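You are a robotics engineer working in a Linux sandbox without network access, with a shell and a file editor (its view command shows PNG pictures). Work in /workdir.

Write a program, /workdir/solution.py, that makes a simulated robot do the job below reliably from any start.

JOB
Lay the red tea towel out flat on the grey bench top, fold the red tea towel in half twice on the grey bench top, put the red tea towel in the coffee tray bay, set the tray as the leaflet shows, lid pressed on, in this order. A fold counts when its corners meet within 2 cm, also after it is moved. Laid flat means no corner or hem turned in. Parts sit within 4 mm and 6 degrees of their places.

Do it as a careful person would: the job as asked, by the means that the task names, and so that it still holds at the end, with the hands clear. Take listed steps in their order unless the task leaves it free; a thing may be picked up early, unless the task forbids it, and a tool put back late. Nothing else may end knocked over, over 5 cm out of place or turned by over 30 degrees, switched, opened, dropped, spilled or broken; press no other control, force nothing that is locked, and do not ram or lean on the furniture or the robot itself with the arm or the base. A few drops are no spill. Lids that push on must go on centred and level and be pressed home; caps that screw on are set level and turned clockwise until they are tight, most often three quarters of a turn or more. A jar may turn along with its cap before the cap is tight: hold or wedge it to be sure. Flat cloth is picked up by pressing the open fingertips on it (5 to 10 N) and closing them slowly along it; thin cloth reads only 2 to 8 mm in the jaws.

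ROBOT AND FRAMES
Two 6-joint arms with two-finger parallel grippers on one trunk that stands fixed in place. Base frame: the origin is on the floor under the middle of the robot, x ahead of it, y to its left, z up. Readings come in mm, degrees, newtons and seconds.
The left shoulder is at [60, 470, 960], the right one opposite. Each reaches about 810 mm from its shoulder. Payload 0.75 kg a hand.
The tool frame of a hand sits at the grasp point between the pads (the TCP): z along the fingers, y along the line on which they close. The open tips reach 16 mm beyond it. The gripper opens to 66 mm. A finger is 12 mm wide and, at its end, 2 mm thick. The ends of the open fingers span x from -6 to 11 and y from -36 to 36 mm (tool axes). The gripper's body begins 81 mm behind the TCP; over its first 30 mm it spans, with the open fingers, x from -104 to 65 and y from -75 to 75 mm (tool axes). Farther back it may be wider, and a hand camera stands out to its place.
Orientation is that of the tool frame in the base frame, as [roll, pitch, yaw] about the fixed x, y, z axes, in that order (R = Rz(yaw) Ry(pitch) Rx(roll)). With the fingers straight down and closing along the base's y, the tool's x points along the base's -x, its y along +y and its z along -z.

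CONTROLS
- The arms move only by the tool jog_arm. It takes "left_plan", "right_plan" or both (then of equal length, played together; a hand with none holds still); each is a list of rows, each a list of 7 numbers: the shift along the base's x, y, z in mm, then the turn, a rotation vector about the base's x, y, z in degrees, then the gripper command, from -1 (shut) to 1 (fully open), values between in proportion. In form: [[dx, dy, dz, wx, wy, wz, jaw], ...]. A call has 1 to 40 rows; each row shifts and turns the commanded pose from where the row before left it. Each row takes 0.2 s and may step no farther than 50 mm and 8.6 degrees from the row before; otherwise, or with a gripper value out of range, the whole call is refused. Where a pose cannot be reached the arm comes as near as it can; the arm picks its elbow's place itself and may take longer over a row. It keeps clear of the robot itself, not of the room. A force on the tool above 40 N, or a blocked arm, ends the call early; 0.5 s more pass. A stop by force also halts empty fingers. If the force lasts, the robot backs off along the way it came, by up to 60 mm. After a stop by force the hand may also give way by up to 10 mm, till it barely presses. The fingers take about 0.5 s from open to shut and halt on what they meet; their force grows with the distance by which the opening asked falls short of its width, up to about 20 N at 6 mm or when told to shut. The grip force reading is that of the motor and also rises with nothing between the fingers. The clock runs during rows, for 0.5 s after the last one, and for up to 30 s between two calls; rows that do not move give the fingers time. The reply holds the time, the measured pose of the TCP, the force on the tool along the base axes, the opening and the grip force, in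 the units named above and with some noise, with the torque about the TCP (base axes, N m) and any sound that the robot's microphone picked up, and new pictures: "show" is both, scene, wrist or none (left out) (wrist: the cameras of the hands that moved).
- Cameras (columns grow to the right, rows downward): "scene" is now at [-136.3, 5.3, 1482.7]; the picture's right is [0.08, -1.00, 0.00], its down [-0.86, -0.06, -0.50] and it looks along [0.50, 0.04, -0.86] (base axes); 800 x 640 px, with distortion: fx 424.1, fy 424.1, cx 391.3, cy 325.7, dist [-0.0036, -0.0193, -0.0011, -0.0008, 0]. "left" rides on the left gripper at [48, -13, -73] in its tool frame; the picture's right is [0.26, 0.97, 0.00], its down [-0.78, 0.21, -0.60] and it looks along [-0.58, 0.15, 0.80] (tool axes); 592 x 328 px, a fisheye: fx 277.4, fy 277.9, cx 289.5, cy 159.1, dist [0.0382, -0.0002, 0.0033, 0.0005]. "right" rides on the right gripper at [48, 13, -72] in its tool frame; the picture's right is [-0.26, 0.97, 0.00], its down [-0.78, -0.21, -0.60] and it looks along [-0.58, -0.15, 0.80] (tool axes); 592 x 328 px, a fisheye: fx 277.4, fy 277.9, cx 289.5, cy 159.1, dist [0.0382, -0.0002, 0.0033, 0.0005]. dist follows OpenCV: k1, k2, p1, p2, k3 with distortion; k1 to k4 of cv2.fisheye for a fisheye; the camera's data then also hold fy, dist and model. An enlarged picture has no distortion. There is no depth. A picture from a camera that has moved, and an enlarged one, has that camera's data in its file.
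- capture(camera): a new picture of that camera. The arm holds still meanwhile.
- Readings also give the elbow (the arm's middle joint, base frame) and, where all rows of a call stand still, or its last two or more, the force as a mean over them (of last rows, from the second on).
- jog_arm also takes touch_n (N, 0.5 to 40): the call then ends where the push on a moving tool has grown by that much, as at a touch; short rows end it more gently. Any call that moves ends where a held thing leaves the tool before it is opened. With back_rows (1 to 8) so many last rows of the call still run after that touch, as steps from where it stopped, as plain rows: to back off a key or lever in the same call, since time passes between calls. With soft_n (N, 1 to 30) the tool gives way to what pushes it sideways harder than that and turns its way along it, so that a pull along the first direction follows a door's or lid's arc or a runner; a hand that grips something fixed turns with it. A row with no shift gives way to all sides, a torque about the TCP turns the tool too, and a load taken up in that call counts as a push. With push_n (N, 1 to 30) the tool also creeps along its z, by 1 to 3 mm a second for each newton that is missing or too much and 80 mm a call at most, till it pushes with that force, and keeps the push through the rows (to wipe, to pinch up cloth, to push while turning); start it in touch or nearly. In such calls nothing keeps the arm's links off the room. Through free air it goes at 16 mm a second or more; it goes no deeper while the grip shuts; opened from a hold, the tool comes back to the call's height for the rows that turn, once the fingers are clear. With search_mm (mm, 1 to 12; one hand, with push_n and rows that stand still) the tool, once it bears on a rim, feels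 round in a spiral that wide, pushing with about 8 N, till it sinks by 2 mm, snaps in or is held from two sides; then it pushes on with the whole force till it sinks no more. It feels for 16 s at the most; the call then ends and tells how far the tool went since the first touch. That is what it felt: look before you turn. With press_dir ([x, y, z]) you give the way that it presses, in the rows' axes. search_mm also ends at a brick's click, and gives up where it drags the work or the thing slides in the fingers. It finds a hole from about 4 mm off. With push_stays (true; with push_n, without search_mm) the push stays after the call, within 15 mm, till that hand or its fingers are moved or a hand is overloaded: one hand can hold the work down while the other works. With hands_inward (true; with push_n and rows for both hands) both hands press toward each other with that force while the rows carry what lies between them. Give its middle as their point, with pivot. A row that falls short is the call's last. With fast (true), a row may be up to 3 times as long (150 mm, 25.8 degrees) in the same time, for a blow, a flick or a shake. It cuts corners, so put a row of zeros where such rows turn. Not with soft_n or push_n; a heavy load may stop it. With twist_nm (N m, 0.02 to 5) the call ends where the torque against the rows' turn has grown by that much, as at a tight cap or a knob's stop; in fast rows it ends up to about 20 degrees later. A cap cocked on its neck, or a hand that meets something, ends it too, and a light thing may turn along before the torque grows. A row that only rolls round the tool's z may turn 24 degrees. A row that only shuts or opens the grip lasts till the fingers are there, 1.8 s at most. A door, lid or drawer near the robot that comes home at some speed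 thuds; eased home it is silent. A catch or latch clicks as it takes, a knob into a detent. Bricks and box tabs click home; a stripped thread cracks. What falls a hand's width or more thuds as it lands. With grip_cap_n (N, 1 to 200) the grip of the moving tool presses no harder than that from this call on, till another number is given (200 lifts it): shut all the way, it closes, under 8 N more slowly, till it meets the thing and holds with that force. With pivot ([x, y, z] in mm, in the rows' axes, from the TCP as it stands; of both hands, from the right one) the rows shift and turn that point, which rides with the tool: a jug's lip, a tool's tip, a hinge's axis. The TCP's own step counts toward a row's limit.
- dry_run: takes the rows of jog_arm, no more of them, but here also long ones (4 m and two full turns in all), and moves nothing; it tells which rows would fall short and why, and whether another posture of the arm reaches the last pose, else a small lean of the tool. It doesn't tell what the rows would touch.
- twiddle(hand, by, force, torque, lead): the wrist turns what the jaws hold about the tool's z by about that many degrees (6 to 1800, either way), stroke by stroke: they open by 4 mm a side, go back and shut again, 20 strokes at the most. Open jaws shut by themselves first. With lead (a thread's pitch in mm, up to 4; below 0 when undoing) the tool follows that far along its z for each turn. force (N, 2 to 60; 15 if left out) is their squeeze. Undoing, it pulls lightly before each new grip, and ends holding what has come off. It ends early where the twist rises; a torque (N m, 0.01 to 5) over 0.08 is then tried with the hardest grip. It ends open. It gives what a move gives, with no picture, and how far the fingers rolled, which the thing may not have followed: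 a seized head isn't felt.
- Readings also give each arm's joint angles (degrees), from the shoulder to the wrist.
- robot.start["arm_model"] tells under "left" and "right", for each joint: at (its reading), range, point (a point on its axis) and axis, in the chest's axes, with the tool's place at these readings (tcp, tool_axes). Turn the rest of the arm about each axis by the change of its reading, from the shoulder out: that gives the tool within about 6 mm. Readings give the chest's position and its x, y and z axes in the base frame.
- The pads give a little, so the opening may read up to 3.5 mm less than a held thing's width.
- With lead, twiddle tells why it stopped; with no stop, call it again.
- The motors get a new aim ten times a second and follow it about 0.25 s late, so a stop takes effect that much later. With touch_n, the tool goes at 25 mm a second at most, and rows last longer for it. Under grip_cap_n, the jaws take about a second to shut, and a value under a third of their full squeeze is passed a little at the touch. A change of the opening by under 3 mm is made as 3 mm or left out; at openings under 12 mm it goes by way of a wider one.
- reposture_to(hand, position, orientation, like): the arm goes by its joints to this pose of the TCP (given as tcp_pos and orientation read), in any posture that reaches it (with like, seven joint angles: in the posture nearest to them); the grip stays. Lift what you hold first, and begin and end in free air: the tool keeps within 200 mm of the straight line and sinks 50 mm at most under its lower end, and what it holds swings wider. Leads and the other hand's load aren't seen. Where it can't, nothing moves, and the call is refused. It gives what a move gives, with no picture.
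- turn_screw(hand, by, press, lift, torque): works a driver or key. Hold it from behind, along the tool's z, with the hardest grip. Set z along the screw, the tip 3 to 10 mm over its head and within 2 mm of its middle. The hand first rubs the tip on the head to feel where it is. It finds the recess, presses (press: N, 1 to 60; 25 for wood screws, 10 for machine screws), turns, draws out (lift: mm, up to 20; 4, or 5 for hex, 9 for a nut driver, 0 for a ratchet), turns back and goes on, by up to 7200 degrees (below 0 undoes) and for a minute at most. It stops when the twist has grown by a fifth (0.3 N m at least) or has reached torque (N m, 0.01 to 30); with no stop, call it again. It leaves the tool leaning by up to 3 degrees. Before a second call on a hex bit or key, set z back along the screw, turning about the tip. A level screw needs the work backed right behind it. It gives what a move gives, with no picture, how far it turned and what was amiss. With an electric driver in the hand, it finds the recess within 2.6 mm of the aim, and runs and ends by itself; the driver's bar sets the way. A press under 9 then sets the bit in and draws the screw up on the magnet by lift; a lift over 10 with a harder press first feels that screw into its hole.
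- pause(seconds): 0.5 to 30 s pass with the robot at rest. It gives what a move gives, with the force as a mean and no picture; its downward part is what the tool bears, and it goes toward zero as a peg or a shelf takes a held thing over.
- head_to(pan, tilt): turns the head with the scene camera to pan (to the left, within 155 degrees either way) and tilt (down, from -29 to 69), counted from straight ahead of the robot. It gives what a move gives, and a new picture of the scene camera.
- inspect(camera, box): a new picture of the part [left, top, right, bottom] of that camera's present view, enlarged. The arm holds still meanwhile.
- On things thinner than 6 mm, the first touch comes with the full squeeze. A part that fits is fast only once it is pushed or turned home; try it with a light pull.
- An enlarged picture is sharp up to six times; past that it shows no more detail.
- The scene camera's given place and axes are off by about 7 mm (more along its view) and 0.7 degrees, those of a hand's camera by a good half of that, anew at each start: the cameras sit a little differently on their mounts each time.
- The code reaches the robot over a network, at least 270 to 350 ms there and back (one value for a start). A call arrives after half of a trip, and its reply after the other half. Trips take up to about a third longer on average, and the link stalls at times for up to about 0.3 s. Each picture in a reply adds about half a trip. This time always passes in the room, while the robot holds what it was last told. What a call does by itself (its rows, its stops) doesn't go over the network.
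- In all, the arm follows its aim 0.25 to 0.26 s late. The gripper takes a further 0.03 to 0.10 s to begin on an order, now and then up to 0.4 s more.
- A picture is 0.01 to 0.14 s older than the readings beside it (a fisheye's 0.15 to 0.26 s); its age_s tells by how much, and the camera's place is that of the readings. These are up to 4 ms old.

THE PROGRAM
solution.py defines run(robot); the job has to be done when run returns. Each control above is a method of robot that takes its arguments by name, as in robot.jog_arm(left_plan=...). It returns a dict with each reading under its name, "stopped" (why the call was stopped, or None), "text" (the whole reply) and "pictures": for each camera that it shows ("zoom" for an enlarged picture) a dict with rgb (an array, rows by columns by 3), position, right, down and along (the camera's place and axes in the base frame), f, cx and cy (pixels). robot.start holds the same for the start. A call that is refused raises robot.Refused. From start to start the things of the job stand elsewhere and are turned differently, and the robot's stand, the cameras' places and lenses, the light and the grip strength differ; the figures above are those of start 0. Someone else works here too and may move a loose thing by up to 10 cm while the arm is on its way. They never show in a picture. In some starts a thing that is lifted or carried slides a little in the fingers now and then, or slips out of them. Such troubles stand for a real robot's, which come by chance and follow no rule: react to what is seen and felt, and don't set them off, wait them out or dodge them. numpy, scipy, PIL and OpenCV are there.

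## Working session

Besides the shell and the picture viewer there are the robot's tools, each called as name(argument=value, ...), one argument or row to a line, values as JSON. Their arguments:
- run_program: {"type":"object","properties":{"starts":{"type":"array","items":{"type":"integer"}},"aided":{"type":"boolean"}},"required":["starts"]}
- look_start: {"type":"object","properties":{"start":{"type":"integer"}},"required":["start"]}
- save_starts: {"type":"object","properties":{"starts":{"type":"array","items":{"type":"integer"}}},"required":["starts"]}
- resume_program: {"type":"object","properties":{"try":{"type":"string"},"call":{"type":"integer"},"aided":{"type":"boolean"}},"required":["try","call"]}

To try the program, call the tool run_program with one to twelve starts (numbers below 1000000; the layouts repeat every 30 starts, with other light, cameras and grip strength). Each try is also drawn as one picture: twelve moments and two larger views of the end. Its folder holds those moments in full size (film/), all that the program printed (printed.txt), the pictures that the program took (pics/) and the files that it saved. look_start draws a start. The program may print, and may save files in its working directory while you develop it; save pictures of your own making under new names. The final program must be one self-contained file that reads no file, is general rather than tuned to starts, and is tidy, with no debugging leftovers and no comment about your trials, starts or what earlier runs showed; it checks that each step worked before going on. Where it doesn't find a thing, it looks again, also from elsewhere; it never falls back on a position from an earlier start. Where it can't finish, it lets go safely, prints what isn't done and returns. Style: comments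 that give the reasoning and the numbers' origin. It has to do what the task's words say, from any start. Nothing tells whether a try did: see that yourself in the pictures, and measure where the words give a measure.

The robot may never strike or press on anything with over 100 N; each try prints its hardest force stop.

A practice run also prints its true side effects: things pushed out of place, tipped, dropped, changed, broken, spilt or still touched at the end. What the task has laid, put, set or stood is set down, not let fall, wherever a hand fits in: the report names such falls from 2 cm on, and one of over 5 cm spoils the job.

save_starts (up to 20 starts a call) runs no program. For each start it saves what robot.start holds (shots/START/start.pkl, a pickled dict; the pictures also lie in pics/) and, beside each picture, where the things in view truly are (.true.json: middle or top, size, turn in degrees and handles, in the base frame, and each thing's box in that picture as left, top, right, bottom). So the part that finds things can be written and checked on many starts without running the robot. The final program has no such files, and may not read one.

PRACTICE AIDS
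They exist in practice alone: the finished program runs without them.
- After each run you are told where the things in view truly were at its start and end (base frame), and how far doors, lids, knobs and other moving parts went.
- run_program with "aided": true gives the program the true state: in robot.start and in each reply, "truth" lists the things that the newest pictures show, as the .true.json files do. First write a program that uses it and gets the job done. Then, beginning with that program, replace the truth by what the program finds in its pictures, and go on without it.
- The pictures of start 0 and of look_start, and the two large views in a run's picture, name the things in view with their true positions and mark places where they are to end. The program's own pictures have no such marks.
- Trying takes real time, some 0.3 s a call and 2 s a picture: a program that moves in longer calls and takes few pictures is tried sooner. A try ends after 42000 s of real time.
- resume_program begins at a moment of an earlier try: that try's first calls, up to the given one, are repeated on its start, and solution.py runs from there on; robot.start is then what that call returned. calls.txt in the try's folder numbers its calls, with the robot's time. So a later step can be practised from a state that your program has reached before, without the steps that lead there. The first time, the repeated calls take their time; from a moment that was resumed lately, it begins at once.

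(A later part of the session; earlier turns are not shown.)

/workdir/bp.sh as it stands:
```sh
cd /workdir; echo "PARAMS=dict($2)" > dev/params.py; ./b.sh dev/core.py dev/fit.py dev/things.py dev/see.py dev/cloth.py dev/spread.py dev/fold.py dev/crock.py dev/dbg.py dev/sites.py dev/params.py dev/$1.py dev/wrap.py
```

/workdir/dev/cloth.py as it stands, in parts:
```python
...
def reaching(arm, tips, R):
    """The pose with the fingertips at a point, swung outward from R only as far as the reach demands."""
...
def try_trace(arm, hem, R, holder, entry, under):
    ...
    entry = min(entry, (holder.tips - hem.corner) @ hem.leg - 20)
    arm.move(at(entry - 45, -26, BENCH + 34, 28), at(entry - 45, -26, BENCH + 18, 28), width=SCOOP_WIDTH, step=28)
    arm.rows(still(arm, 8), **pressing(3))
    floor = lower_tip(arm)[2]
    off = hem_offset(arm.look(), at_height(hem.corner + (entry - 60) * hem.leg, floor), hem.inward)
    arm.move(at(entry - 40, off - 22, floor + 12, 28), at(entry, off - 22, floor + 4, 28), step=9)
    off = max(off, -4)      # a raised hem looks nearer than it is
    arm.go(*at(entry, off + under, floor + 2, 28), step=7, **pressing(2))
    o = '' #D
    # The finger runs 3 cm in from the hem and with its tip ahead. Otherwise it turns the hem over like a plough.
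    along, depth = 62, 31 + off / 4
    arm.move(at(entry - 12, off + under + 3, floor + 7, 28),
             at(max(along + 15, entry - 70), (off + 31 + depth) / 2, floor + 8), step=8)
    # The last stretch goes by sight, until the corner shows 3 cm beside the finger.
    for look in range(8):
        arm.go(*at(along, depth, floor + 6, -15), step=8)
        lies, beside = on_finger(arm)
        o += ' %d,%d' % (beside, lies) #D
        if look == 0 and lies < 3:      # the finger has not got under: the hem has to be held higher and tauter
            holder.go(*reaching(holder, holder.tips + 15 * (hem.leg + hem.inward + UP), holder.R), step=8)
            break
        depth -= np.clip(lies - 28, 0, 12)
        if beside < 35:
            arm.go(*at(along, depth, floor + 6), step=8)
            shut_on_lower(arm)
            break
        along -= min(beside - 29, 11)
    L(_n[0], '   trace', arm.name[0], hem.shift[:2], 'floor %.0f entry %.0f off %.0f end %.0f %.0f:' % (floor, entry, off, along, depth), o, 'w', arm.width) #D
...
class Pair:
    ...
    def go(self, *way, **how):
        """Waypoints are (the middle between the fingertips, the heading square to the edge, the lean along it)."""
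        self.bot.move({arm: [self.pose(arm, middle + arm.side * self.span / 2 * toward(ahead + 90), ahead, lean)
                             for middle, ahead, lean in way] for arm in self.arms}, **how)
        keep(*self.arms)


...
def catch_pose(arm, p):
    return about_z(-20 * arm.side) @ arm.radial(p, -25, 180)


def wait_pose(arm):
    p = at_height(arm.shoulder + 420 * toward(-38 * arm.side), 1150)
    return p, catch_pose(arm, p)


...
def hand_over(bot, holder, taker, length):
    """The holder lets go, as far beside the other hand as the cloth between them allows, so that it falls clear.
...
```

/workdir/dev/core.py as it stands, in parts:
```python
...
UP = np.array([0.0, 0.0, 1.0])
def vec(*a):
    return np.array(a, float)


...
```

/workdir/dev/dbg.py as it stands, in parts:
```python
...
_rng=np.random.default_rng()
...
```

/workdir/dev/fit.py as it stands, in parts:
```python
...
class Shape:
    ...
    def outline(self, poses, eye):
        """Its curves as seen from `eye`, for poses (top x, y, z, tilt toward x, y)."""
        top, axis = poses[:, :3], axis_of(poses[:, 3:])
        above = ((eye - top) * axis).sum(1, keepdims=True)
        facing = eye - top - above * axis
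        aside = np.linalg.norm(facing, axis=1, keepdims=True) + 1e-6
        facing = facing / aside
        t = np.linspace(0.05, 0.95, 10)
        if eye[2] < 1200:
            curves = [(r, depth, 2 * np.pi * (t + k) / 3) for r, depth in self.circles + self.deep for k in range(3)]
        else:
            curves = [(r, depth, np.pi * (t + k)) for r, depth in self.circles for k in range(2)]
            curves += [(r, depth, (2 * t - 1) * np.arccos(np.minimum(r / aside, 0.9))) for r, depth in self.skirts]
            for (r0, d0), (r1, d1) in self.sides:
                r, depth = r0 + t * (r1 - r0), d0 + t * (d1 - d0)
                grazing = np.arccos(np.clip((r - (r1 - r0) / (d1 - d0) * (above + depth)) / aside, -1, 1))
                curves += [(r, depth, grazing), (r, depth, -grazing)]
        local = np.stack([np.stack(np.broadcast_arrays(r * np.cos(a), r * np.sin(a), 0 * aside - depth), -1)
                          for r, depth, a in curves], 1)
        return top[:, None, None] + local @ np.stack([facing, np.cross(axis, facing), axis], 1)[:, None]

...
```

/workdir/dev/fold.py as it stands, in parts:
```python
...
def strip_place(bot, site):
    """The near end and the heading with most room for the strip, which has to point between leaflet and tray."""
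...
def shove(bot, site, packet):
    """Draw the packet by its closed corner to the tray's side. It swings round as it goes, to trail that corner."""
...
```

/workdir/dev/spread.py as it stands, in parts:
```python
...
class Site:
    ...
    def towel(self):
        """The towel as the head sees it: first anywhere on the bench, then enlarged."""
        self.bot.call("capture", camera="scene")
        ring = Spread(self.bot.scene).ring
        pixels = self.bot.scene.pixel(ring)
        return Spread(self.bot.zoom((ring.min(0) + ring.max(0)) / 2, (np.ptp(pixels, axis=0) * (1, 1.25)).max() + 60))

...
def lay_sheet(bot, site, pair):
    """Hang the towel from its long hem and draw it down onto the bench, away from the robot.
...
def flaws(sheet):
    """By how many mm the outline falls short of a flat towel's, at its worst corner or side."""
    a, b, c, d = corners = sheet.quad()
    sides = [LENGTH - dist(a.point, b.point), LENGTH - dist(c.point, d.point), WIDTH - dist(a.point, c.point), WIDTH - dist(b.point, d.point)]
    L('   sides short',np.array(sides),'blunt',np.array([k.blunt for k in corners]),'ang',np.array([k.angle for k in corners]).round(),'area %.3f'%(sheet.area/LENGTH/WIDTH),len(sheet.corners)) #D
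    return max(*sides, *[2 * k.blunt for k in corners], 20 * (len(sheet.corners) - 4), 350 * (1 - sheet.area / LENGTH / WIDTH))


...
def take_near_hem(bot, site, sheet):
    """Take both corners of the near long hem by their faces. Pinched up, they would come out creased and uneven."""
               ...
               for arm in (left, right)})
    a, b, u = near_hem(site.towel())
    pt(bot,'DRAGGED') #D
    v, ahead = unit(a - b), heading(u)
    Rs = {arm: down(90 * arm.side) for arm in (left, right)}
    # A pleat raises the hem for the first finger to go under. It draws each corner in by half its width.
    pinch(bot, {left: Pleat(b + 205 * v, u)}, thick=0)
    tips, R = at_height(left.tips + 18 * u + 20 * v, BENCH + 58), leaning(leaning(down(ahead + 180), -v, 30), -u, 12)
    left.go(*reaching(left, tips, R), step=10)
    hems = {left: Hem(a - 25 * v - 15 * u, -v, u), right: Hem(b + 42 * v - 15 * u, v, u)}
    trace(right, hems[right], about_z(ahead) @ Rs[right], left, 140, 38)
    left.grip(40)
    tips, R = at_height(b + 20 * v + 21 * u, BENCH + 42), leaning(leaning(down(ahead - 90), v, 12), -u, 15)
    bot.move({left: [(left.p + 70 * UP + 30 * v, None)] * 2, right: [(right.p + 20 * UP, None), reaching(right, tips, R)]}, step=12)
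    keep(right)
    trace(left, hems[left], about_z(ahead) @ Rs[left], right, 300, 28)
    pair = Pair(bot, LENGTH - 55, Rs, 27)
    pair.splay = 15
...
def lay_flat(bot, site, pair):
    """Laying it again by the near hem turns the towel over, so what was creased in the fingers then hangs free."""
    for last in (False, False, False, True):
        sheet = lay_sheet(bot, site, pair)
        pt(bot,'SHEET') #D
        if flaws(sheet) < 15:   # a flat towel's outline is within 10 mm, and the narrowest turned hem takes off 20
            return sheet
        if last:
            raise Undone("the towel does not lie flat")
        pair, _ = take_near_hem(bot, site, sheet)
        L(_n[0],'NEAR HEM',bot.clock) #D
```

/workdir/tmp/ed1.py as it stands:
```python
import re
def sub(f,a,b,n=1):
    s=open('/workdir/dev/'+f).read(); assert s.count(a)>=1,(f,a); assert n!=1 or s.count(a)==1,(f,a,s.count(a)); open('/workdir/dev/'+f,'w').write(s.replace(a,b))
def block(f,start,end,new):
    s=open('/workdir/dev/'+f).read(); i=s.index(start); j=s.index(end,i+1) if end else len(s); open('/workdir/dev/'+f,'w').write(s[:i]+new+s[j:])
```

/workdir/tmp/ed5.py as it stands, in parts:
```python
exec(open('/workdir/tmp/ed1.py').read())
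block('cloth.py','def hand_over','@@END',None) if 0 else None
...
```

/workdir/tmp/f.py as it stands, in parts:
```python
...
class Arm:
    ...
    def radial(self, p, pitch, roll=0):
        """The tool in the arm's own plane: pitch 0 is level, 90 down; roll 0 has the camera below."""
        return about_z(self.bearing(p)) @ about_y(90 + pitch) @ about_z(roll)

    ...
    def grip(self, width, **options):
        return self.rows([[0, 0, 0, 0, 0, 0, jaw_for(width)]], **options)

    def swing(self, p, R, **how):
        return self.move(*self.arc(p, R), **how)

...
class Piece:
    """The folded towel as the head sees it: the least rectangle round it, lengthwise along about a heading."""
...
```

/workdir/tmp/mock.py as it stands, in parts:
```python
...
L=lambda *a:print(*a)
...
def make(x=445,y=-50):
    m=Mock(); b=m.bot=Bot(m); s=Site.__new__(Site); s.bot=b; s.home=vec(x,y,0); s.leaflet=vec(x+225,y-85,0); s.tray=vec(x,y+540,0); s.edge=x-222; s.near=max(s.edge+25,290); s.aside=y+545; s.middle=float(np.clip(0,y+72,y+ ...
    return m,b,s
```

```bash
cd /workdir; cat > tmp/ed6.py <<'E'
exec(open('/workdir/tmp/ed1.py').read())
sub('fit.py','''        local = np.stack([np.stack(np.broadcast_arrays(r * np.cos(a), r * np.sin(a), 0 * aside - depth), -1)
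                          for r, depth, a in curves], 1)
        return top[:, None, None] + local @''','''        points = np.stack([np.stack(np.broadcast_arrays(r * np.cos(a), r * np.sin(a), 0 * aside - depth), -1)
                           for r, depth, a in curves], 1)
        return top[:, None, None] + points @''')
sub('cloth.py','''    o = '' #D
''','''    o = ' E%d' % on_finger(arm)[0] #D
''')
sub('cloth.py','''    # The last stretch goes by sight''','''    o += ' M%d' % on_finger(arm)[0] #D
    # The last stretch goes by sight''')
sub('cloth.py','''15 * (hem.leg + hem.inward + UP)''','''15 * (hem.leg + UP)''')
sub('spread.py','''    left.go(*reaching(left, tips, R), step=10)
''','''    P['B']=1-P.get('B',_rng.integers(2)); tips=tips-16*P['B']*u; L('   VARIANT',P['B']) #D
    left.go(*reaching(left, tips, R), step=10)
''')
sub('spread.py','''        if flaws(sheet) < 15:''','''        if P.get('loop'): flaws(sheet); pair, _ = take_near_hem(bot, site, sheet); L(_n[0],'NEAR HEM',bot.clock); continue #D
        if flaws(sheet) < 15:''')
E
python3 tmp/ed6.py; ./bp.sh main "T=800,loop=1"; cat > tmp/k2.py <<'E'
exec(open('/workdir/tmp/mock.py').read())
seq=iter([(15,40),(15,40),(15,40),(18,33)]*50); _of=on_finger
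def on_finger(a): _of(a); return next(seq)
for x,y in ((445,50),(495,-150)):
    m,b,s=make(x,y); sheet=s.towel(); pair,_=take_near_hem(b,s,sheet); lay_sheet(b,s,pair)
    for h,t in ((b.left,b.right),(b.right,b.left)):
      for ln in (100,220,400):
        p=vec(350,30*h.side,1400); h.swing(p,h.radial(p,0)); t.swing(*wait_pose(t)); q=p-min(ln,250)*UP; t.go(q,catch_pose(t,q)); h.grip(0); t.grip(0); print(hand_over(b,h,t,ln).name,h.p,t.p)
    m.rect=(vec(430,-84,0),25,200,150); shove(b,s,Piece(s.towel(),25)) if 0 else 0
    print(strip_place(b,s))
E
python3 tmp/k2.py 2>&1 | tail -40
```

```text
built
   LIMIT 51 left ('body', array([191.,  14., 801.])) [314.  68. 805.]
   LIMIT 52 left ('body', array([191.,  14., 801.])) [314.  68. 805.]
   LIMIT 54 left ('body', array([153., -34., 783.])) [275.  19. 785.]
   LIMIT 55 left ('body', array([204., -32., 782.])) [366.  24. 784.]
64    trace l [16. 25.] floor 740 entry 300 off -4 end 51 30:  E15 M15 40,15 33,18 w 1.6
   BITE l -762 -264 -289 -1057 0
   BITE r -766 -268 -48 -1061 0
   span 23.338410707712626
right [ 310.4  189.  1262.7] [ 381.1  -65.3 1319.8]
right [ 306.5  179.3 1280.6] [ 381.6  -57.8 1310.9]
right [ 301.2  175.6 1295.5] [ 378.3  -55.9 1319.9]
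left [ 309.7 -186.  1262.7] [ 381.    65.5 1327.4]
left [ 306.5 -179.3 1280.6] [ 381.6   57.8 1310.9]
left [ 301.2 -175.6 1295.5] [ 378.3   55.9 1319.9]
(array([340.,  60.,   0.]), np.float64(40.0))
150 DRAGGED t=25 None
     l shift [0. 0.] level -0.2 z 740
   VARIANT 0
   LIMIT 167 right ('body', array([ 132., -223.,  809.])) [ 264. -159.  804.]
   LIMIT 170 right ('body', array([ 194., -220.,  799.])) [ 317. -110.  803.]
   LIMIT 171 right ('body', array([ 194., -220.,  799.])) [ 317. -110.  803.]
   LIMIT 173 right ('body', array([ 161., -177.,  782.])) [283. -67. 785.]
   LIMIT 174 right ('body', array([ 200., -179.,  782.])) [376. -73. 784.]
183    trace r [ 16. -36.] floor 740 entry 140 off -4 end 51 30:  E15 M15 40,15 33,18 w 1.6
   LIMIT 186 left ('body', array([126.,  39., 799.])) [258. 145. 797.]
   LIMIT 189 left ('body', array([ 193., -128.,  806.])) [316. -76. 810.]
   LIMIT 190 left ('body', array([ 193., -128.,  806.])) [316. -76. 810.]
   LIMIT 192 left ('body', array([ 160., -171.,  783.])) [ 282. -118.  785.]
   LIMIT 193 left ('body', array([ 199., -170.,  782.])) [ 367. -114.  784.]
202    trace l [15. 25.] floor 740 entry 300 off -4 end 51 30:  E15 M15 40,15 33,18 w 1.6
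   BITE l -764 -272 -152 -1059 0
   BITE r -763 -275 -186 -1058 0
   span 23.038246696588203
right [ 310.4  189.  1262.7] [ 381.1  -65.3 1319.8]
right [ 306.5  179.3 1280.6] [ 381.6  -57.8 1310.9]
right [ 301.2  175.6 1295.5] [ 378.3  -55.9 1319.9]
left [ 309.7 -186.  1262.7] [ 381.    65.5 1327.4]
left [ 306.5 -179.3 1280.6] [ 381.6   57.8 1310.9]
left [ 301.2 -175.6 1295.5] [ 378.3   55.9 1319.9]
(array([370., -30.,   0.]), np.float64(25.0))
```

run_program(
  starts=[46,47,49,48,43,50,42,51,33,27,30,35],
  aided=true,
)

```text
start 46: the program ran to its end; ended at 805 s after 392 calls; force stops 0; side effects: none; picture: runs/171_start46/film.png
truly, at the start (base frame, mm): red tea towel middle [444.0, 357.0, 760.0], its own corners [[440.0, 426.0, 741.0], [535.0, 336.0, 753.0], [437.0, 191.0, 741.0], [344.0, 435.0, 741.0]], 30% lying open; grey bench top top [675.0, 110.0, 740.0], turned -90.0 degrees; coffee tray bay top [495.0, 83.0, 745.0], turned -90.0 degrees; espresso cup middle [363.0, -254.0, 777.0], turned -89.0 degrees; espresso cup middle [447.0, -253.0, 777.0], turned -89.0 degrees; espresso cup middle [364.0, -338.0, 777.0], turned -89.0 degrees; espresso cup middle [490.0, -333.0, 777.0], turned 130.0 degrees; sugar pot middle [531.0, -251.0, 779.0], turned -89.0 degrees; milk flask middle [662.0, -178.0, 778.0], turned 175.0 degrees; sugar pot lid middle [593.0, -338.0, 762.0], turned 79.0 degrees; coffee tray middle [495.0, 0.0, 755.0], turned -90.0 degrees
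truly, at the end (base frame, mm): red tea towel middle [483.0, 73.0, 742.0], its own corners [[672.0, 211.0, 750.0], [590.0, -139.0, 741.0], [301.0, -91.0, 741.0], [395.0, 288.0, 752.0]], 95% lying open; grey bench top top [675.0, 110.0, 740.0], turned -90.0 degrees; coffee tray bay top [491.0, 617.0, 745.0], turned -93.0 degrees; espresso cup middle [363.0, -254.0, 777.0], turned -89.0 degrees; espresso cup middle [447.0, -253.0, 777.0], turned -89.0 degrees; espresso cup middle [364.0, -338.0, 777.0], turned -89.0 degrees; espresso cup middle [490.0, -333.0, 777.0], turned 130.0 degrees; sugar pot middle [531.0, -251.0, 779.0], turned -89.0 degrees; milk flask middle [662.0, -178.0, 778.0], turned 175.0 degrees; sugar pot lid middle [593.0, -338.0, 762.0], turned 79.0 degrees; coffee tray middle [487.0, 534.0, 755.0], turned -93.0 degrees
truly, parts that move: brown carton back bottom flap turns from 90 (shut) to 0 (open) degrees: 0 at the start, 0 to 0 on the way, 0 at the end; brown carton front bottom flap turns from 90 (shut) to 0 (open) degrees: 0 at the start, 0 to 0 on the way, 0 at the end; brown carton left bottom flap turns from 90 (shut) to 0 (open) degrees: 0 at the start, 0 to 0 on the way, 0 at the end; brown carton right bottom flap turns from 90 (shut) to 0 (open) degrees: -0 at the start, -0 to -0 on the way, -0 at the end
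Starting the towel again: the near hem does not lie free
Starting the towel again: the near hem does not lie free
Starting the towel again: no tip of the triangle lies free

start 47: the program ran to its end; ended at 805 s after 420 calls; force stops 0; side effects: none; picture: runs/171_start47/film.png
truly, at the start (base frame, mm): red tea towel middle [438.0, 380.0, 763.0], its own corners [[461.0, 438.0, 743.0], [525.0, 335.0, 761.0], [442.0, 342.0, 772.0], [387.0, 479.0, 741.0]], 23% lying open; grey bench top top [625.0, 60.0, 740.0], turned -90.0 degrees; coffee tray bay top [445.0, 33.0, 745.0], turned -90.0 degrees; espresso cup middle [315.0, -298.0, 777.0], turned -90.0 degrees; espresso cup middle [399.0, -298.0, 777.0], turned -90.0 degrees; espresso cup middle [311.0, -426.0, 775.0], turned -83.0 degrees; espresso cup middle [399.0, -382.0, 777.0], turned -90.0 degrees; sugar pot middle [483.0, -298.0, 779.0], turned -90.0 degrees; milk flask middle [619.0, -324.0, 782.0], turned -11.0 degrees; sugar pot lid middle [589.0, -404.0, 762.0], turned -79.0 degrees; coffee tray middle [445.0, -50.0, 755.0], turned -90.0 degrees
truly, at the end (base frame, mm): red tea towel middle [505.0, 23.0, 741.0], its own corners [[359.0, 219.0, 741.0], [362.0, -175.0, 741.0], [652.0, -171.0, 741.0], [651.0, 217.0, 741.0]], 99% lying open; grey bench top top [625.0, 60.0, 740.0], turned -90.0 degrees; coffee tray bay top [453.0, 572.0, 745.0], turned -89.0 degrees; espresso cup middle [315.0, -298.0, 777.0], turned -90.0 degrees; espresso cup middle [399.0, -298.0, 777.0], turned -90.0 degrees; espresso cup middle [311.0, -426.0, 775.0], turned -83.0 degrees; espresso cup middle [399.0, -382.0, 777.0], turned -90.0 degrees; sugar pot middle [483.0, -298.0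, 779.0], turned -90.0 degrees; milk flask middle [619.0, -324.0, 782.0], turned -11.0 degrees; sugar pot lid middle [589.0, -404.0, 762.0], turned -79.0 degrees; coffee tray middle [454.0, 489.0, 755.0], turned -89.0 degrees

start 49: the program ran to its end; ended at 802 s after 413 calls; force stops 0; side effects: none; picture: runs/171_start49/film.png
truly, at the start (base frame, mm): red tea towel middle [464.0, 206.0, 764.0], its own corners [[469.0, 278.0, 741.0], [572.0, 200.0, 756.0], [502.0, 86.0, 741.0], [401.0, 262.0, 742.0]], 28% lying open; grey bench top top [675.0, -40.0, 740.0], turned -90.0 degrees; coffee tray bay top [495.0, -67.0, 745.0], turned -90.0 degrees; espresso cup middle [365.0, -398.0, 777.0], turned -90.0 degrees; espresso cup middle [449.0, -398.0, 777.0], turned -90.0 degrees; espresso cup middle [365.0, -482.0, 777.0], turned -90.0 degrees; espresso cup middle [449.0, -482.0, 777.0], turned -90.0 degrees; sugar pot middle [548.0, -405.0, 779.0], turned 46.0 degrees; milk flask middle [642.0, -423.0, 786.0], turned 55.0 degrees; sugar pot lid middle [640.0, -507.0, 762.0], turned -71.0 degrees; coffee tray middle [495.0, -150.0, 755.0], turned -90.0 degrees; crockery board middle [485.0, -440.0, 744.0], turned -90.0 degrees; leaflet middle [805.0, -230.0, 873.0], turned -90.0 degrees
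truly, at the end (base frame, mm): red tea towel middle [496.0, -17.0, 741.0], its own corners [[357.0, 183.0, 741.0], [357.0, -215.0, 741.0], [576.0, -217.0, 745.0], [583.0, 174.0, 758.0]], 86% lying open; grey bench top top [675.0, -40.0, 740.0], turned -90.0 degrees; coffee tray bay top [491.0, 460.0, 745.0], turned -91.0 degrees; espresso cup middle [365.0, -398.0, 777.0], turned -90.0 degrees; espresso cup middle [449.0, -398.0, 777.0], turned -90.0 degrees; espresso cup middle [365.0, -482.0, 777.0], turned -90.0 degrees; espresso cup middle [449.0, -482.0, 777.0], turned -90.0 degrees; sugar pot middle [548.0, -405.0, 779.0], turned 46.0 degrees; milk flask middle [642.0, -423.0, 786.0], turned 55.0 degrees; sugar pot lid middle [640.0, -507.0, 762.0], turned -71.0 degrees; coffee tray middle [489.0, 377.0, 755.0], turned -91.0 degrees; crockery board middle [485.0, -440.0, 744.0], turned -90.0 degrees; worn feed tyre middle [435.0, -15.0, 345.0], turned 0.0 degrees
truly, parts that move: brown carton back bottom flap turns from 90 (shut) to 0 (open) degrees: 0 at the start, 0 to 0 on the way, 0 at the end; brown carton front bottom flap turns from 90 (shut) to 0 (open) degrees: 0 at the start, 0 to 0 on the way, 0 at the end; brown carton right bottom flap turns from 90 (shut) to 0 (open) degrees: -0 at the start, -0 to -0 on the way, -0 at the end

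start 48: the program ran to its end; ended at 800 s after 423 calls; force stops 0; side effects: ct towel is still touched; picture: runs/171_start48/film.png
truly, at the start (base frame, mm): red tea towel middle [395.0, 253.0, 760.0], its own corners [[438.0, 349.0, 759.0], [505.0, 202.0, 766.0], [366.0, 200.0, 802.0], [330.0, 336.0, 741.0]], 30% lying open; grey bench top top [625.0, 10.0, 740.0], turned -90.0 degrees; coffee tray bay top [445.0, -17.0, 745.0], turned -90.0 degrees; espresso cup middle [305.0, -371.0, 777.0], turned -178.0 degrees; espresso cup middle [399.0, -343.0, 777.0], turned -91.0 degrees; espresso cup middle [590.0, -422.0, 777.0], turned 148.0 degrees; espresso cup middle [397.0, -427.0, 777.0], turned -91.0 degrees; sugar pot middle [496.0, -336.0, 779.0], turned -180.0 degrees; milk flask middle [565.0, -347.0, 786.0], turned -91.0 degrees; sugar pot lid middle [481.0, -429.0, 762.0], turned -91.0 degrees; coffee tray middle [445.0, -100.0, 755.0], turned -90.0 degrees
truly, at the end (base frame, mm): red tea towel middle [486.0, -4.0, 745.0], its own corners [[390.0, -186.0, 803.0], [362.0, 188.0, 742.0], [619.0, 192.0, 744.0], [614.0, -199.0, 741.0]], 85% lying open; grey bench top top [625.0, 10.0, 740.0], turned -90.0 degrees; espresso cup middle [305.0, -371.0, 777.0], turned -178.0 degrees; espresso cup middle [399.0, -343.0, 777.0], turned -91.0 degrees; espresso cup middle [590.0, -422.0, 777.0], turned 148.0 degrees; espresso cup middle [397.0, -427.0, 777.0], turned -91.0 degrees; sugar pot middle [496.0, -336.0, 779.0], turned -180.0 degrees; milk flask middle [565.0, -347.0, 786.0], turned -91.0 degrees; sugar pot lid middle [481.0, -429.0, 762.0], turned -91.0 degrees; crockery board middle [434.0, -386.0, 744.0], turned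 -91.0 degrees; coffee tray middle [437.0, 440.0, 755.0], turned -93.0 degrees; leaflet middle [755.0, -180.0, 873.0], turned -90.0 degrees
Starting the towel again: the towel left the fingers

start 43: the program ran to its end; ended at 803 s after 380 calls; force stops 0; side effects: ct towel is still touched; picture: runs/171_start43/film.png
truly, at the start (base frame, mm): red tea towel middle [395.0, 299.0, 761.0], its own corners [[399.0, 365.0, 741.0], [497.0, 290.0, 760.0], [428.0, 177.0, 741.0], [333.0, 362.0, 742.0]], 28% lying open; grey bench top top [575.0, 60.0, 740.0], turned -90.0 degrees; coffee tray bay top [395.0, 33.0, 745.0], turned -90.0 degrees; espresso cup middle [268.0, -304.0, 777.0], turned -90.0 degrees; espresso cup middle [352.0, -304.0, 777.0], turned -90.0 degrees; espresso cup middle [267.0, -388.0, 777.0], turned -90.0 degrees; espresso cup middle [540.0, -391.0, 777.0], turned 71.0 degrees; sugar pot middle [436.0, -305.0, 779.0], turned -90.0 degrees; milk flask middle [550.0, -304.0, 786.0], turned 107.0 degrees; sugar pot lid middle [370.0, -379.0, 762.0], turned -8.0 degrees; coffee tray middle [395.0, -50.0, 755.0], turned -90.0 degrees; crockery board middle [387.0, -347.0, 744.0], turned -90.0 degrees; leaflet middle [705.0, -130.0, 873.0], turned -90.0 degrees
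truly, at the end (base frame, mm): red tea towel middle [480.0, 35.0, 749.0], its own corners [[588.0, -178.0, 741.0], [625.0, 210.0, 742.0], [338.0, 193.0, 744.0], [317.0, -68.0, 741.0]], 81% lying open; grey bench top top [575.0, 60.0, 740.0], turned -90.0 degrees; coffee tray bay top [395.0, 563.0, 745.0], turned -91.0 degrees; espresso cup middle [268.0, -304.0, 777.0], turned -90.0 degrees; espresso cup middle [352.0, -304.0, 777.0], turned -90.0 degrees; espresso cup middle [267.0, -388.0, 777.0], turned -90.0 degrees; espresso cup middle [540.0, -391.0, 777.0], turned 71.0 degrees; sugar pot middle [436.0, -305.0, 779.0], turned -90.0 degrees; milk flask middle [550.0, -304.0, 786.0], turned 107.0 degrees; crockery board middle [387.0, -347.0, 744.0], turned -90.0 degrees; leaflet middle [705.0, -130.0, 873.0], turned -90.0 degrees; coffee tray middle [394.0, 480.0, 755.0], turned -91.0 degrees
Starting the towel again: a corner could not be scooped up

start 50: the program ran to its end; ended at 802 s after 388 calls; force stops 0; side effects: ct towel is still touched; picture: runs/171_start50/film.png
truly, at the start (base frame, mm): red tea towel middle [497.0, 391.0, 761.0], its own corners [[488.0, 453.0, 741.0], [603.0, 355.0, 771.0], [508.0, 350.0, 763.0], [431.0, 467.0, 741.0]], 28% lying open; grey bench top top [675.0, 60.0, 740.0], turned -90.0 degrees; coffee tray bay top [495.0, 33.0, 745.0], turned -90.0 degrees; espresso cup middle [375.0, -308.0, 777.0], turned -87.0 degrees; espresso cup middle [459.0, -304.0, 777.0], turned -87.0 degrees; espresso cup middle [379.0, -392.0, 777.0], turned -87.0 degrees; espresso cup middle [626.0, -428.0, 774.0], turned 18.0 degrees; sugar pot middle [543.0, -300.0, 779.0], turned -87.0 degrees; milk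 flask middle [624.0, -296.0, 786.0], turned -87.0 degrees; sugar pot lid middle [538.0, -426.0, 760.0], turned 88.0 degrees; coffee tray middle [495.0, -50.0, 755.0], turned -90.0 degrees; crockery board middle [497.0, -344.0, 744.0], turned -87.0 degrees
truly, at the end (base frame, mm): red tea towel middle [455.0, -12.0, 747.0], its own corners [[315.0, 175.0, 741.0], [349.0, -160.0, 741.0], [523.0, -212.0, 742.0], [547.0, 172.0, 769.0]], 76% lying open; grey bench top top [675.0, 60.0, 740.0], turned -90.0 degrees; coffee tray bay top [490.0, 570.0, 745.0], turned -94.0 degrees; espresso cup middle [375.0, -308.0, 777.0], turned -87.0 degrees; espresso cup middle [459.0, -304.0, 777.0], turned -87.0 degrees; espresso cup middle [379.0, -392.0, 777.0], turned -87.0 degrees; espresso cup middle [626.0, -428.0, 774.0], turned 18.0 degrees; sugar pot middle [543.0, -300.0, 779.0], turned -87.0 degrees; milk flask middle [624.0, -296.0, 786.0], turned -87.0 degrees; sugar pot lid middle [538.0, -426.0, 760.0], turned 88.0 degrees; crockery board middle [497.0, -344.0, 744.0], turned -87.0 degrees; leaflet middle [805.0, -130.0, 873.0], turned -90.0 degrees
truly, parts that move: brown carton left bottom flap turns from 90 (shut) to 0 (open) degrees: 0 at the start, 0 to 0 on the way, 0 at the end; brown carton front bottom flap turns from 90 (shut) to 0 (open) degrees: 0 at the start, 0 to 0 on the way, 0 at the end; brown carton back bottom flap turns from 90 (shut) to 0 (open) degrees: 0 at the start, 0 to 0 on the way, 0 at the end; brown carton right bottom flap turns from 90 (shut) to 0 (open) degrees: -0 at the start, -0 to -0 on the way, -0 at the end

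start 42: the program ran to its end; ended at 802 s after 406 calls; force stops 0; side effects: ct towel is still touched; picture: runs/171_start42/film.png
truly, at the start (base frame, mm): red tea towel middle [480.0, 386.0, 760.0], its own corners [[462.0, 492.0, 741.0], [593.0, 403.0, 756.0], [449.0, 352.0, 790.0], [386.0, 464.0, 742.0]], 29% lying open; grey bench top top [625.0, 110.0, 740.0], turned -90.0 degrees; coffee tray bay top [445.0, 83.0, 745.0], turned -90.0 degrees; espresso cup middle [321.0, -252.0, 777.0], turned -89.0 degrees; espresso cup middle [393.0, -281.0, 777.0], turned -176.0 degrees; espresso cup middle [322.0, -336.0, 777.0], turned -89.0 degrees; espresso cup middle [425.0, -363.0, 777.0], turned -113.0 degrees; sugar pot middle [489.0, -250.0, 779.0], turned -89.0 degrees; milk flask middle [571.0, -249.0, 786.0], turned -89.0 degrees; sugar pot lid middle [524.0, -348.0, 762.0], turned 120.0 degrees; coffee tray middle [445.0, 0.0, 755.0], turned -90.0 degrees; crockery board middle [441.0, -293.0, 744.0], turned -89.0 degrees; leaflet middle [755.0, -80.0, 873.0], turned -90.0 degrees
truly, at the end (base frame, mm): red tea towel middle [477.0, 72.0, 747.0], its own corners [[618.0, 266.0, 743.0], [608.0, -121.0, 747.0], [402.0, -105.0, 829.0], [335.0, 267.0, 741.0]], 87% lying open; grey bench top top [625.0, 110.0, 740.0], turned -90.0 degrees; espresso cup middle [321.0, -252.0, 777.0], turned -89.0 degrees; espresso cup middle [393.0, -281.0, 777.0], turned -176.0 degrees; espresso cup middle [322.0, -336.0, 777.0], turned -89.0 degrees; espresso cup middle [425.0, -363.0, 777.0], turned -113.0 degrees; sugar pot middle [489.0, -250.0, 779.0], turned -89.0 degrees; milk flask middle [571.0, -249.0, 786.0], turned -89.0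 degrees; sugar pot lid middle [524.0, -348.0, 762.0], turned 120.0 degrees; crockery board middle [441.0, -293.0, 744.0], turned -89.0 degrees; leaflet middle [755.0, -80.0, 873.0], turned -90.0 degrees

start 51: the program ran to its end; ended at 801 s after 401 calls; force stops 0; side effects: none; picture: runs/171_start51/film.png
truly, at the start (base frame, mm): red tea towel middle [423.0, 412.0, 760.0], its own corners [[483.0, 474.0, 746.0], [518.0, 366.0, 763.0], [398.0, 283.0, 741.0], [390.0, 517.0, 742.0]], 27% lying open; grey bench top top [575.0, 110.0, 740.0], turned -90.0 degrees; coffee tray bay top [395.0, 83.0, 745.0], turned -90.0 degrees; espresso cup middle [265.0, -248.0, 777.0], turned -90.0 degrees; espresso cup middle [349.0, -248.0, 777.0], turned -90.0 degrees; espresso cup middle [265.0, -332.0, 777.0], turned -90.0 degrees; espresso cup middle [406.0, -343.0, 777.0], turned 67.0 degrees; sugar pot middle [433.0, -248.0, 779.0], turned -90.0 degrees; milk flask middle [573.0, -272.0, 782.0], turned 178.0 degrees; sugar pot lid middle [492.0, -343.0, 762.0], turned -119.0 degrees; coffee tray middle [395.0, 0.0, 755.0], turned -90.0 degrees; crockery board middle [385.0, -290.0, 744.0], turned -90.0 degrees; leaflet middle [709.0, -98.0, 873.0], turned -91.0 degrees
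truly, at the end (base frame, mm): red tea towel middle [502.0, 69.0, 742.0], its own corners [[582.0, -130.0, 750.0], [585.0, 262.0, 743.0], [363.0, 266.0, 742.0], [362.0, -122.0, 741.0]], 85% lying open; grey bench top top [575.0, 110.0, 740.0], turned -90.0 degrees; coffee tray bay top [378.0, 608.0, 745.0], turned -94.0 degrees; espresso cup middle [265.0, -248.0, 777.0], turned -90.0 degrees; espresso cup middle [349.0, -248.0, 777.0], turned -90.0 degrees; espresso cup middle [265.0, -332.0, 777.0], turned -90.0 degrees; espresso cup middle [406.0, -343.0, 777.0], turned 67.0 degrees; sugar pot middle [433.0, -248.0, 779.0], turned -90.0 degrees; milk flask middle [573.0, -272.0, 782.0], turned 178.0 degrees; sugar pot lid middle [492.0, -343.0, 762.0], turned -119.0 degrees; crockery board middle [385.0, -290.0, 744.0], turned -90.0 degrees; leaflet middle [709.0, -98.0, 873.0], turned -91.0 degrees

start 33: the program ran to its end; ended at 802 s after 448 calls; force stops 1, the hardest at 40 N; side effects: ct towel is still touched; picture: runs/171_start33/film.png
truly, at the start (base frame, mm): red tea towel middle [438.0, 255.0, 762.0], its own corners [[495.0, 318.0, 759.0], [527.0, 190.0, 765.0], [367.0, 120.0, 741.0], [398.0, 354.0, 742.0]], 29% lying open; grey bench top top [625.0, -40.0, 740.0], turned -90.0 degrees; coffee tray bay top [445.0, -67.0, 745.0], turned -90.0 degrees; espresso cup middle [338.0, -392.0, 777.0], turned -92.0 degrees; espresso cup middle [422.0, -396.0, 777.0], turned -92.0 degrees; espresso cup middle [337.0, -486.0, 777.0], turned -120.0 degrees; espresso cup middle [419.0, -480.0, 777.0], turned -92.0 degrees; sugar pot middle [506.0, -399.0, 779.0], turned -92.0 degrees; milk flask middle [600.0, -443.0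, 786.0], turned -97.0 degrees; sugar pot lid middle [503.0, -483.0, 762.0], turned -92.0 degrees; coffee tray middle [445.0, -150.0, 755.0], turned -90.0 degrees; crockery board middle [456.0, -439.0, 744.0], turned -92.0 degrees; leaflet middle [759.0, -237.0, 873.0], turned -91.0 degrees
truly, at the end (base frame, mm): red tea towel middle [451.0, -33.0, 741.0], its own corners [[304.0, -229.0, 741.0], [308.0, 163.0, 741.0], [602.0, 163.0, 741.0], [598.0, -227.0, 741.0]], 99% lying open; grey bench top top [625.0, -40.0, 740.0], turned -90.0 degrees; coffee tray bay top [424.0, 456.0, 745.0], turned -97.0 degrees; espresso cup middle [338.0, -392.0, 777.0], turned -92.0 degrees; espresso cup middle [422.0, -396.0, 777.0], turned -92.0 degrees; espresso cup middle [337.0, -486.0, 777.0], turned -120.0 degrees; espresso cup middle [419.0, -480.0, 777.0], turned -92.0 degrees; sugar pot middle [506.0, -399.0, 779.0], turned -92.0 degrees; milk flask middle [600.0, -443.0, 786.0], turned -97.0 degrees; sugar pot lid middle [503.0, -483.0, 762.0], turned -92.0 degrees; crockery board middle [456.0, -439.0, 744.0], turned -92.0 degrees; coffee tray middle [414.0, 373.0, 755.0], turned -97.0 degrees; leaflet middle [759.0, -237.0, 873.0], turned -91.0 degrees
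Starting the towel again: the towel left the fingers

start 27: the program ran to its end; ended at 802 s after 434 calls; force stops 0; side effects: ct towel is still touched; picture: runs/171_start27/film.png
truly, at the start (base frame, mm): red tea towel middle [461.0, 323.0, 764.0], its own corners [[463.0, 369.0, 741.0], [558.0, 223.0, 741.0], [488.0, 284.0, 767.0], [409.0, 405.0, 741.0]], 23% lying open; grey bench top top [625.0, 60.0, 740.0], turned -90.0 degrees; coffee tray bay top [445.0, 33.0, 745.0], turned -90.0 degrees; espresso cup middle [315.0, -295.0, 777.0], turned -90.0 degrees; espresso cup middle [399.0, -294.0, 777.0], turned -90.0 degrees; espresso cup middle [315.0, -379.0, 777.0], turned -90.0 degrees; espresso cup middle [398.0, -405.0, 777.0], turned 94.0 degrees; sugar pot middle [483.0, -294.0, 779.0], turned -90.0 degrees; milk flask middle [614.0, -339.0, 783.0], turned 3.0 degrees; sugar pot lid middle [504.0, -375.0, 762.0], turned 52.0 degrees; coffee tray middle [445.0, -50.0, 755.0], turned -90.0 degrees; crockery board middle [435.0, -336.0, 744.0], turned -90.0 degrees
truly, at the end (base frame, mm): red tea towel middle [493.0, 22.0, 749.0], its own corners [[330.0, 172.0, 741.0], [341.0, -130.0, 741.0], [635.0, -178.0, 741.0], [624.0, 215.0, 741.0]], 88% lying open; grey bench top top [625.0, 60.0, 740.0], turned -90.0 degrees; coffee tray bay top [453.0, 584.0, 745.0], turned -87.0 degrees; espresso cup middle [315.0, -295.0, 777.0], turned -90.0 degrees; espresso cup middle [399.0, -294.0, 777.0], turned -90.0 degrees; espresso cup middle [315.0, -379.0, 777.0], turned -90.0 degrees; espresso cup middle [398.0, -405.0, 777.0], turned 94.0 degrees; sugar pot middle [483.0, -294.0, 779.0], turned -90.0 degrees; milk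 flask middle [614.0, -339.0, 783.0], turned 3.0 degrees; sugar pot lid middle [504.0, -375.0, 762.0], turned 52.0 degrees; crockery board middle [435.0, -336.0, 744.0], turned -90.0 degrees; leaflet middle [762.0, -144.0, 873.0], turned -91.0 degrees; coffee tray middle [457.0, 501.0, 755.0], turned -87.0 degrees

start 30: the program ran to its end; ended at 802 s after 435 calls; force stops 0; side effects: ct towel is still touched; picture: runs/171_start30/film.png
truly, at the start (base frame, mm): red tea towel middle [454.0, 464.0, 760.0], its own corners [[468.0, 531.0, 741.0], [540.0, 422.0, 748.0], [477.0, 410.0, 784.0], [369.0, 550.0, 741.0]], 27% lying open; grey bench top top [625.0, 160.0, 740.0], turned -90.0 degrees; coffee tray bay top [445.0, 133.0, 745.0], turned -90.0 degrees; espresso cup middle [314.0, -205.0, 777.0], turned -88.0 degrees; espresso cup middle [398.0, -202.0, 777.0], turned -88.0 degrees; espresso cup middle [584.0, -310.0, 777.0], turned 0.0 degrees; espresso cup middle [396.0, -332.0, 775.0], turned -52.0 degrees; sugar pot middle [482.0, -199.0, 779.0], turned -88.0 degrees; milk flask middle [617.0, -209.0, 782.0], turned -23.0 degrees; sugar pot lid middle [485.0, -283.0, 762.0], turned -88.0 degrees; coffee tray middle [445.0, 50.0, 755.0], turned -90.0 degrees; crockery board middle [436.0, -243.0, 744.0], turned -88.0 degrees
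truly, at the end (base frame, mm): red tea towel middle [504.0, 111.0, 745.0], its own corners [[533.0, 344.0, 753.0], [341.0, 50.0, 743.0], [545.0, -109.0, 805.0], [373.0, 177.0, 743.0]], 54% lying open; grey bench top top [625.0, 160.0, 740.0], turned -90.0 degrees; coffee tray bay top [443.0, 667.0, 745.0], turned -96.0 degrees; espresso cup middle [314.0, -205.0, 777.0], turned -88.0 degrees; espresso cup middle [398.0, -202.0, 777.0], turned -88.0 degrees; espresso cup middle [584.0, -310.0, 777.0], turned 0.0 degrees; espresso cup middle [396.0, -332.0, 775.0], turned -52.0 degrees; sugar pot middle [482.0, -199.0, 779.0], turned -88.0 degrees; milk flask middle [617.0, -209.0, 782.0], turned -23.0 degrees; sugar pot lid middle [485.0, -283.0, 762.0], turned -88.0 degrees; crockery board middle [436.0, -243.0, 744.0], turned -88.0 degrees; leaflet middle [755.0, -30.0, 873.0], turned -90.0 degrees; coffee tray middle [435.0, 584.0, 755.0], turned -96.0 degrees
Starting the towel again: a corner could not be scooped up

start 35: the program ran to its end; ended at 801 s after 412 calls; force stops 0; side effects: ct towel is still touched; picture: runs/171_start35/film.png
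truly, at the start (base frame, mm): red tea towel middle [324.0, 334.0, 760.0], its own corners [[370.0, 402.0, 741.0], [414.0, 282.0, 761.0], [206.0, 214.0, 741.0], [286.0, 436.0, 742.0]], 29% lying open; grey bench top top [575.0, 10.0, 740.0], turned -90.0 degrees; coffee tray bay top [395.0, -17.0, 745.0], turned -90.0 degrees; espresso cup middle [265.0, -348.0, 777.0], turned -90.0 degrees; espresso cup middle [349.0, -348.0, 777.0], turned -90.0 degrees; espresso cup middle [265.0, -432.0, 777.0], turned -90.0 degrees; espresso cup middle [350.0, -441.0, 777.0], turned 134.0 degrees; sugar pot middle [433.0, -348.0, 779.0], turned -90.0 degrees; milk flask middle [532.0, -397.0, 786.0], turned -167.0 degrees; sugar pot lid middle [470.0, -477.0, 759.0], turned 105.0 degrees; coffee tray middle [395.0, -100.0, 755.0], turned -90.0 degrees; crockery board middle [385.0, -390.0, 744.0], turned -90.0 degrees; leaflet middle [711.0, -218.0, 873.0], turned -91.0 degrees
truly, at the end (base frame, mm): red tea towel middle [498.0, 4.0, 742.0], its own corners [[370.0, 200.0, 741.0], [373.0, -196.0, 741.0], [617.0, -193.0, 743.0], [629.0, 197.0, 741.0]], 86% lying open; grey bench top top [575.0, 10.0, 740.0], turned -90.0 degrees; coffee tray bay top [394.0, 517.0, 745.0], turned -92.0 degrees; espresso cup middle [265.0, -348.0, 777.0], turned -90.0 degrees; espresso cup middle [349.0, -348.0, 777.0], turned -90.0 degrees; espresso cup middle [265.0, -432.0, 777.0], turned -90.0 degrees; espresso cup middle [350.0, -441.0, 777.0], turned 134.0 degrees; sugar pot middle [433.0, -348.0, 779.0], turned -90.0 degrees; milk flask middle [532.0, -397.0, 786.0], turned -167.0 degrees; sugar pot lid middle [470.0, -477.0, 759.0], turned 105.0 degrees; leaflet middle [711.0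, -218.0, 873.0], turned -91.0 degrees; crockery board middle [385.0, -390.0, 744.0], turned -90.0 degrees; coffee tray middle [391.0, 433.0, 755.0], turned -92.0 degrees
```

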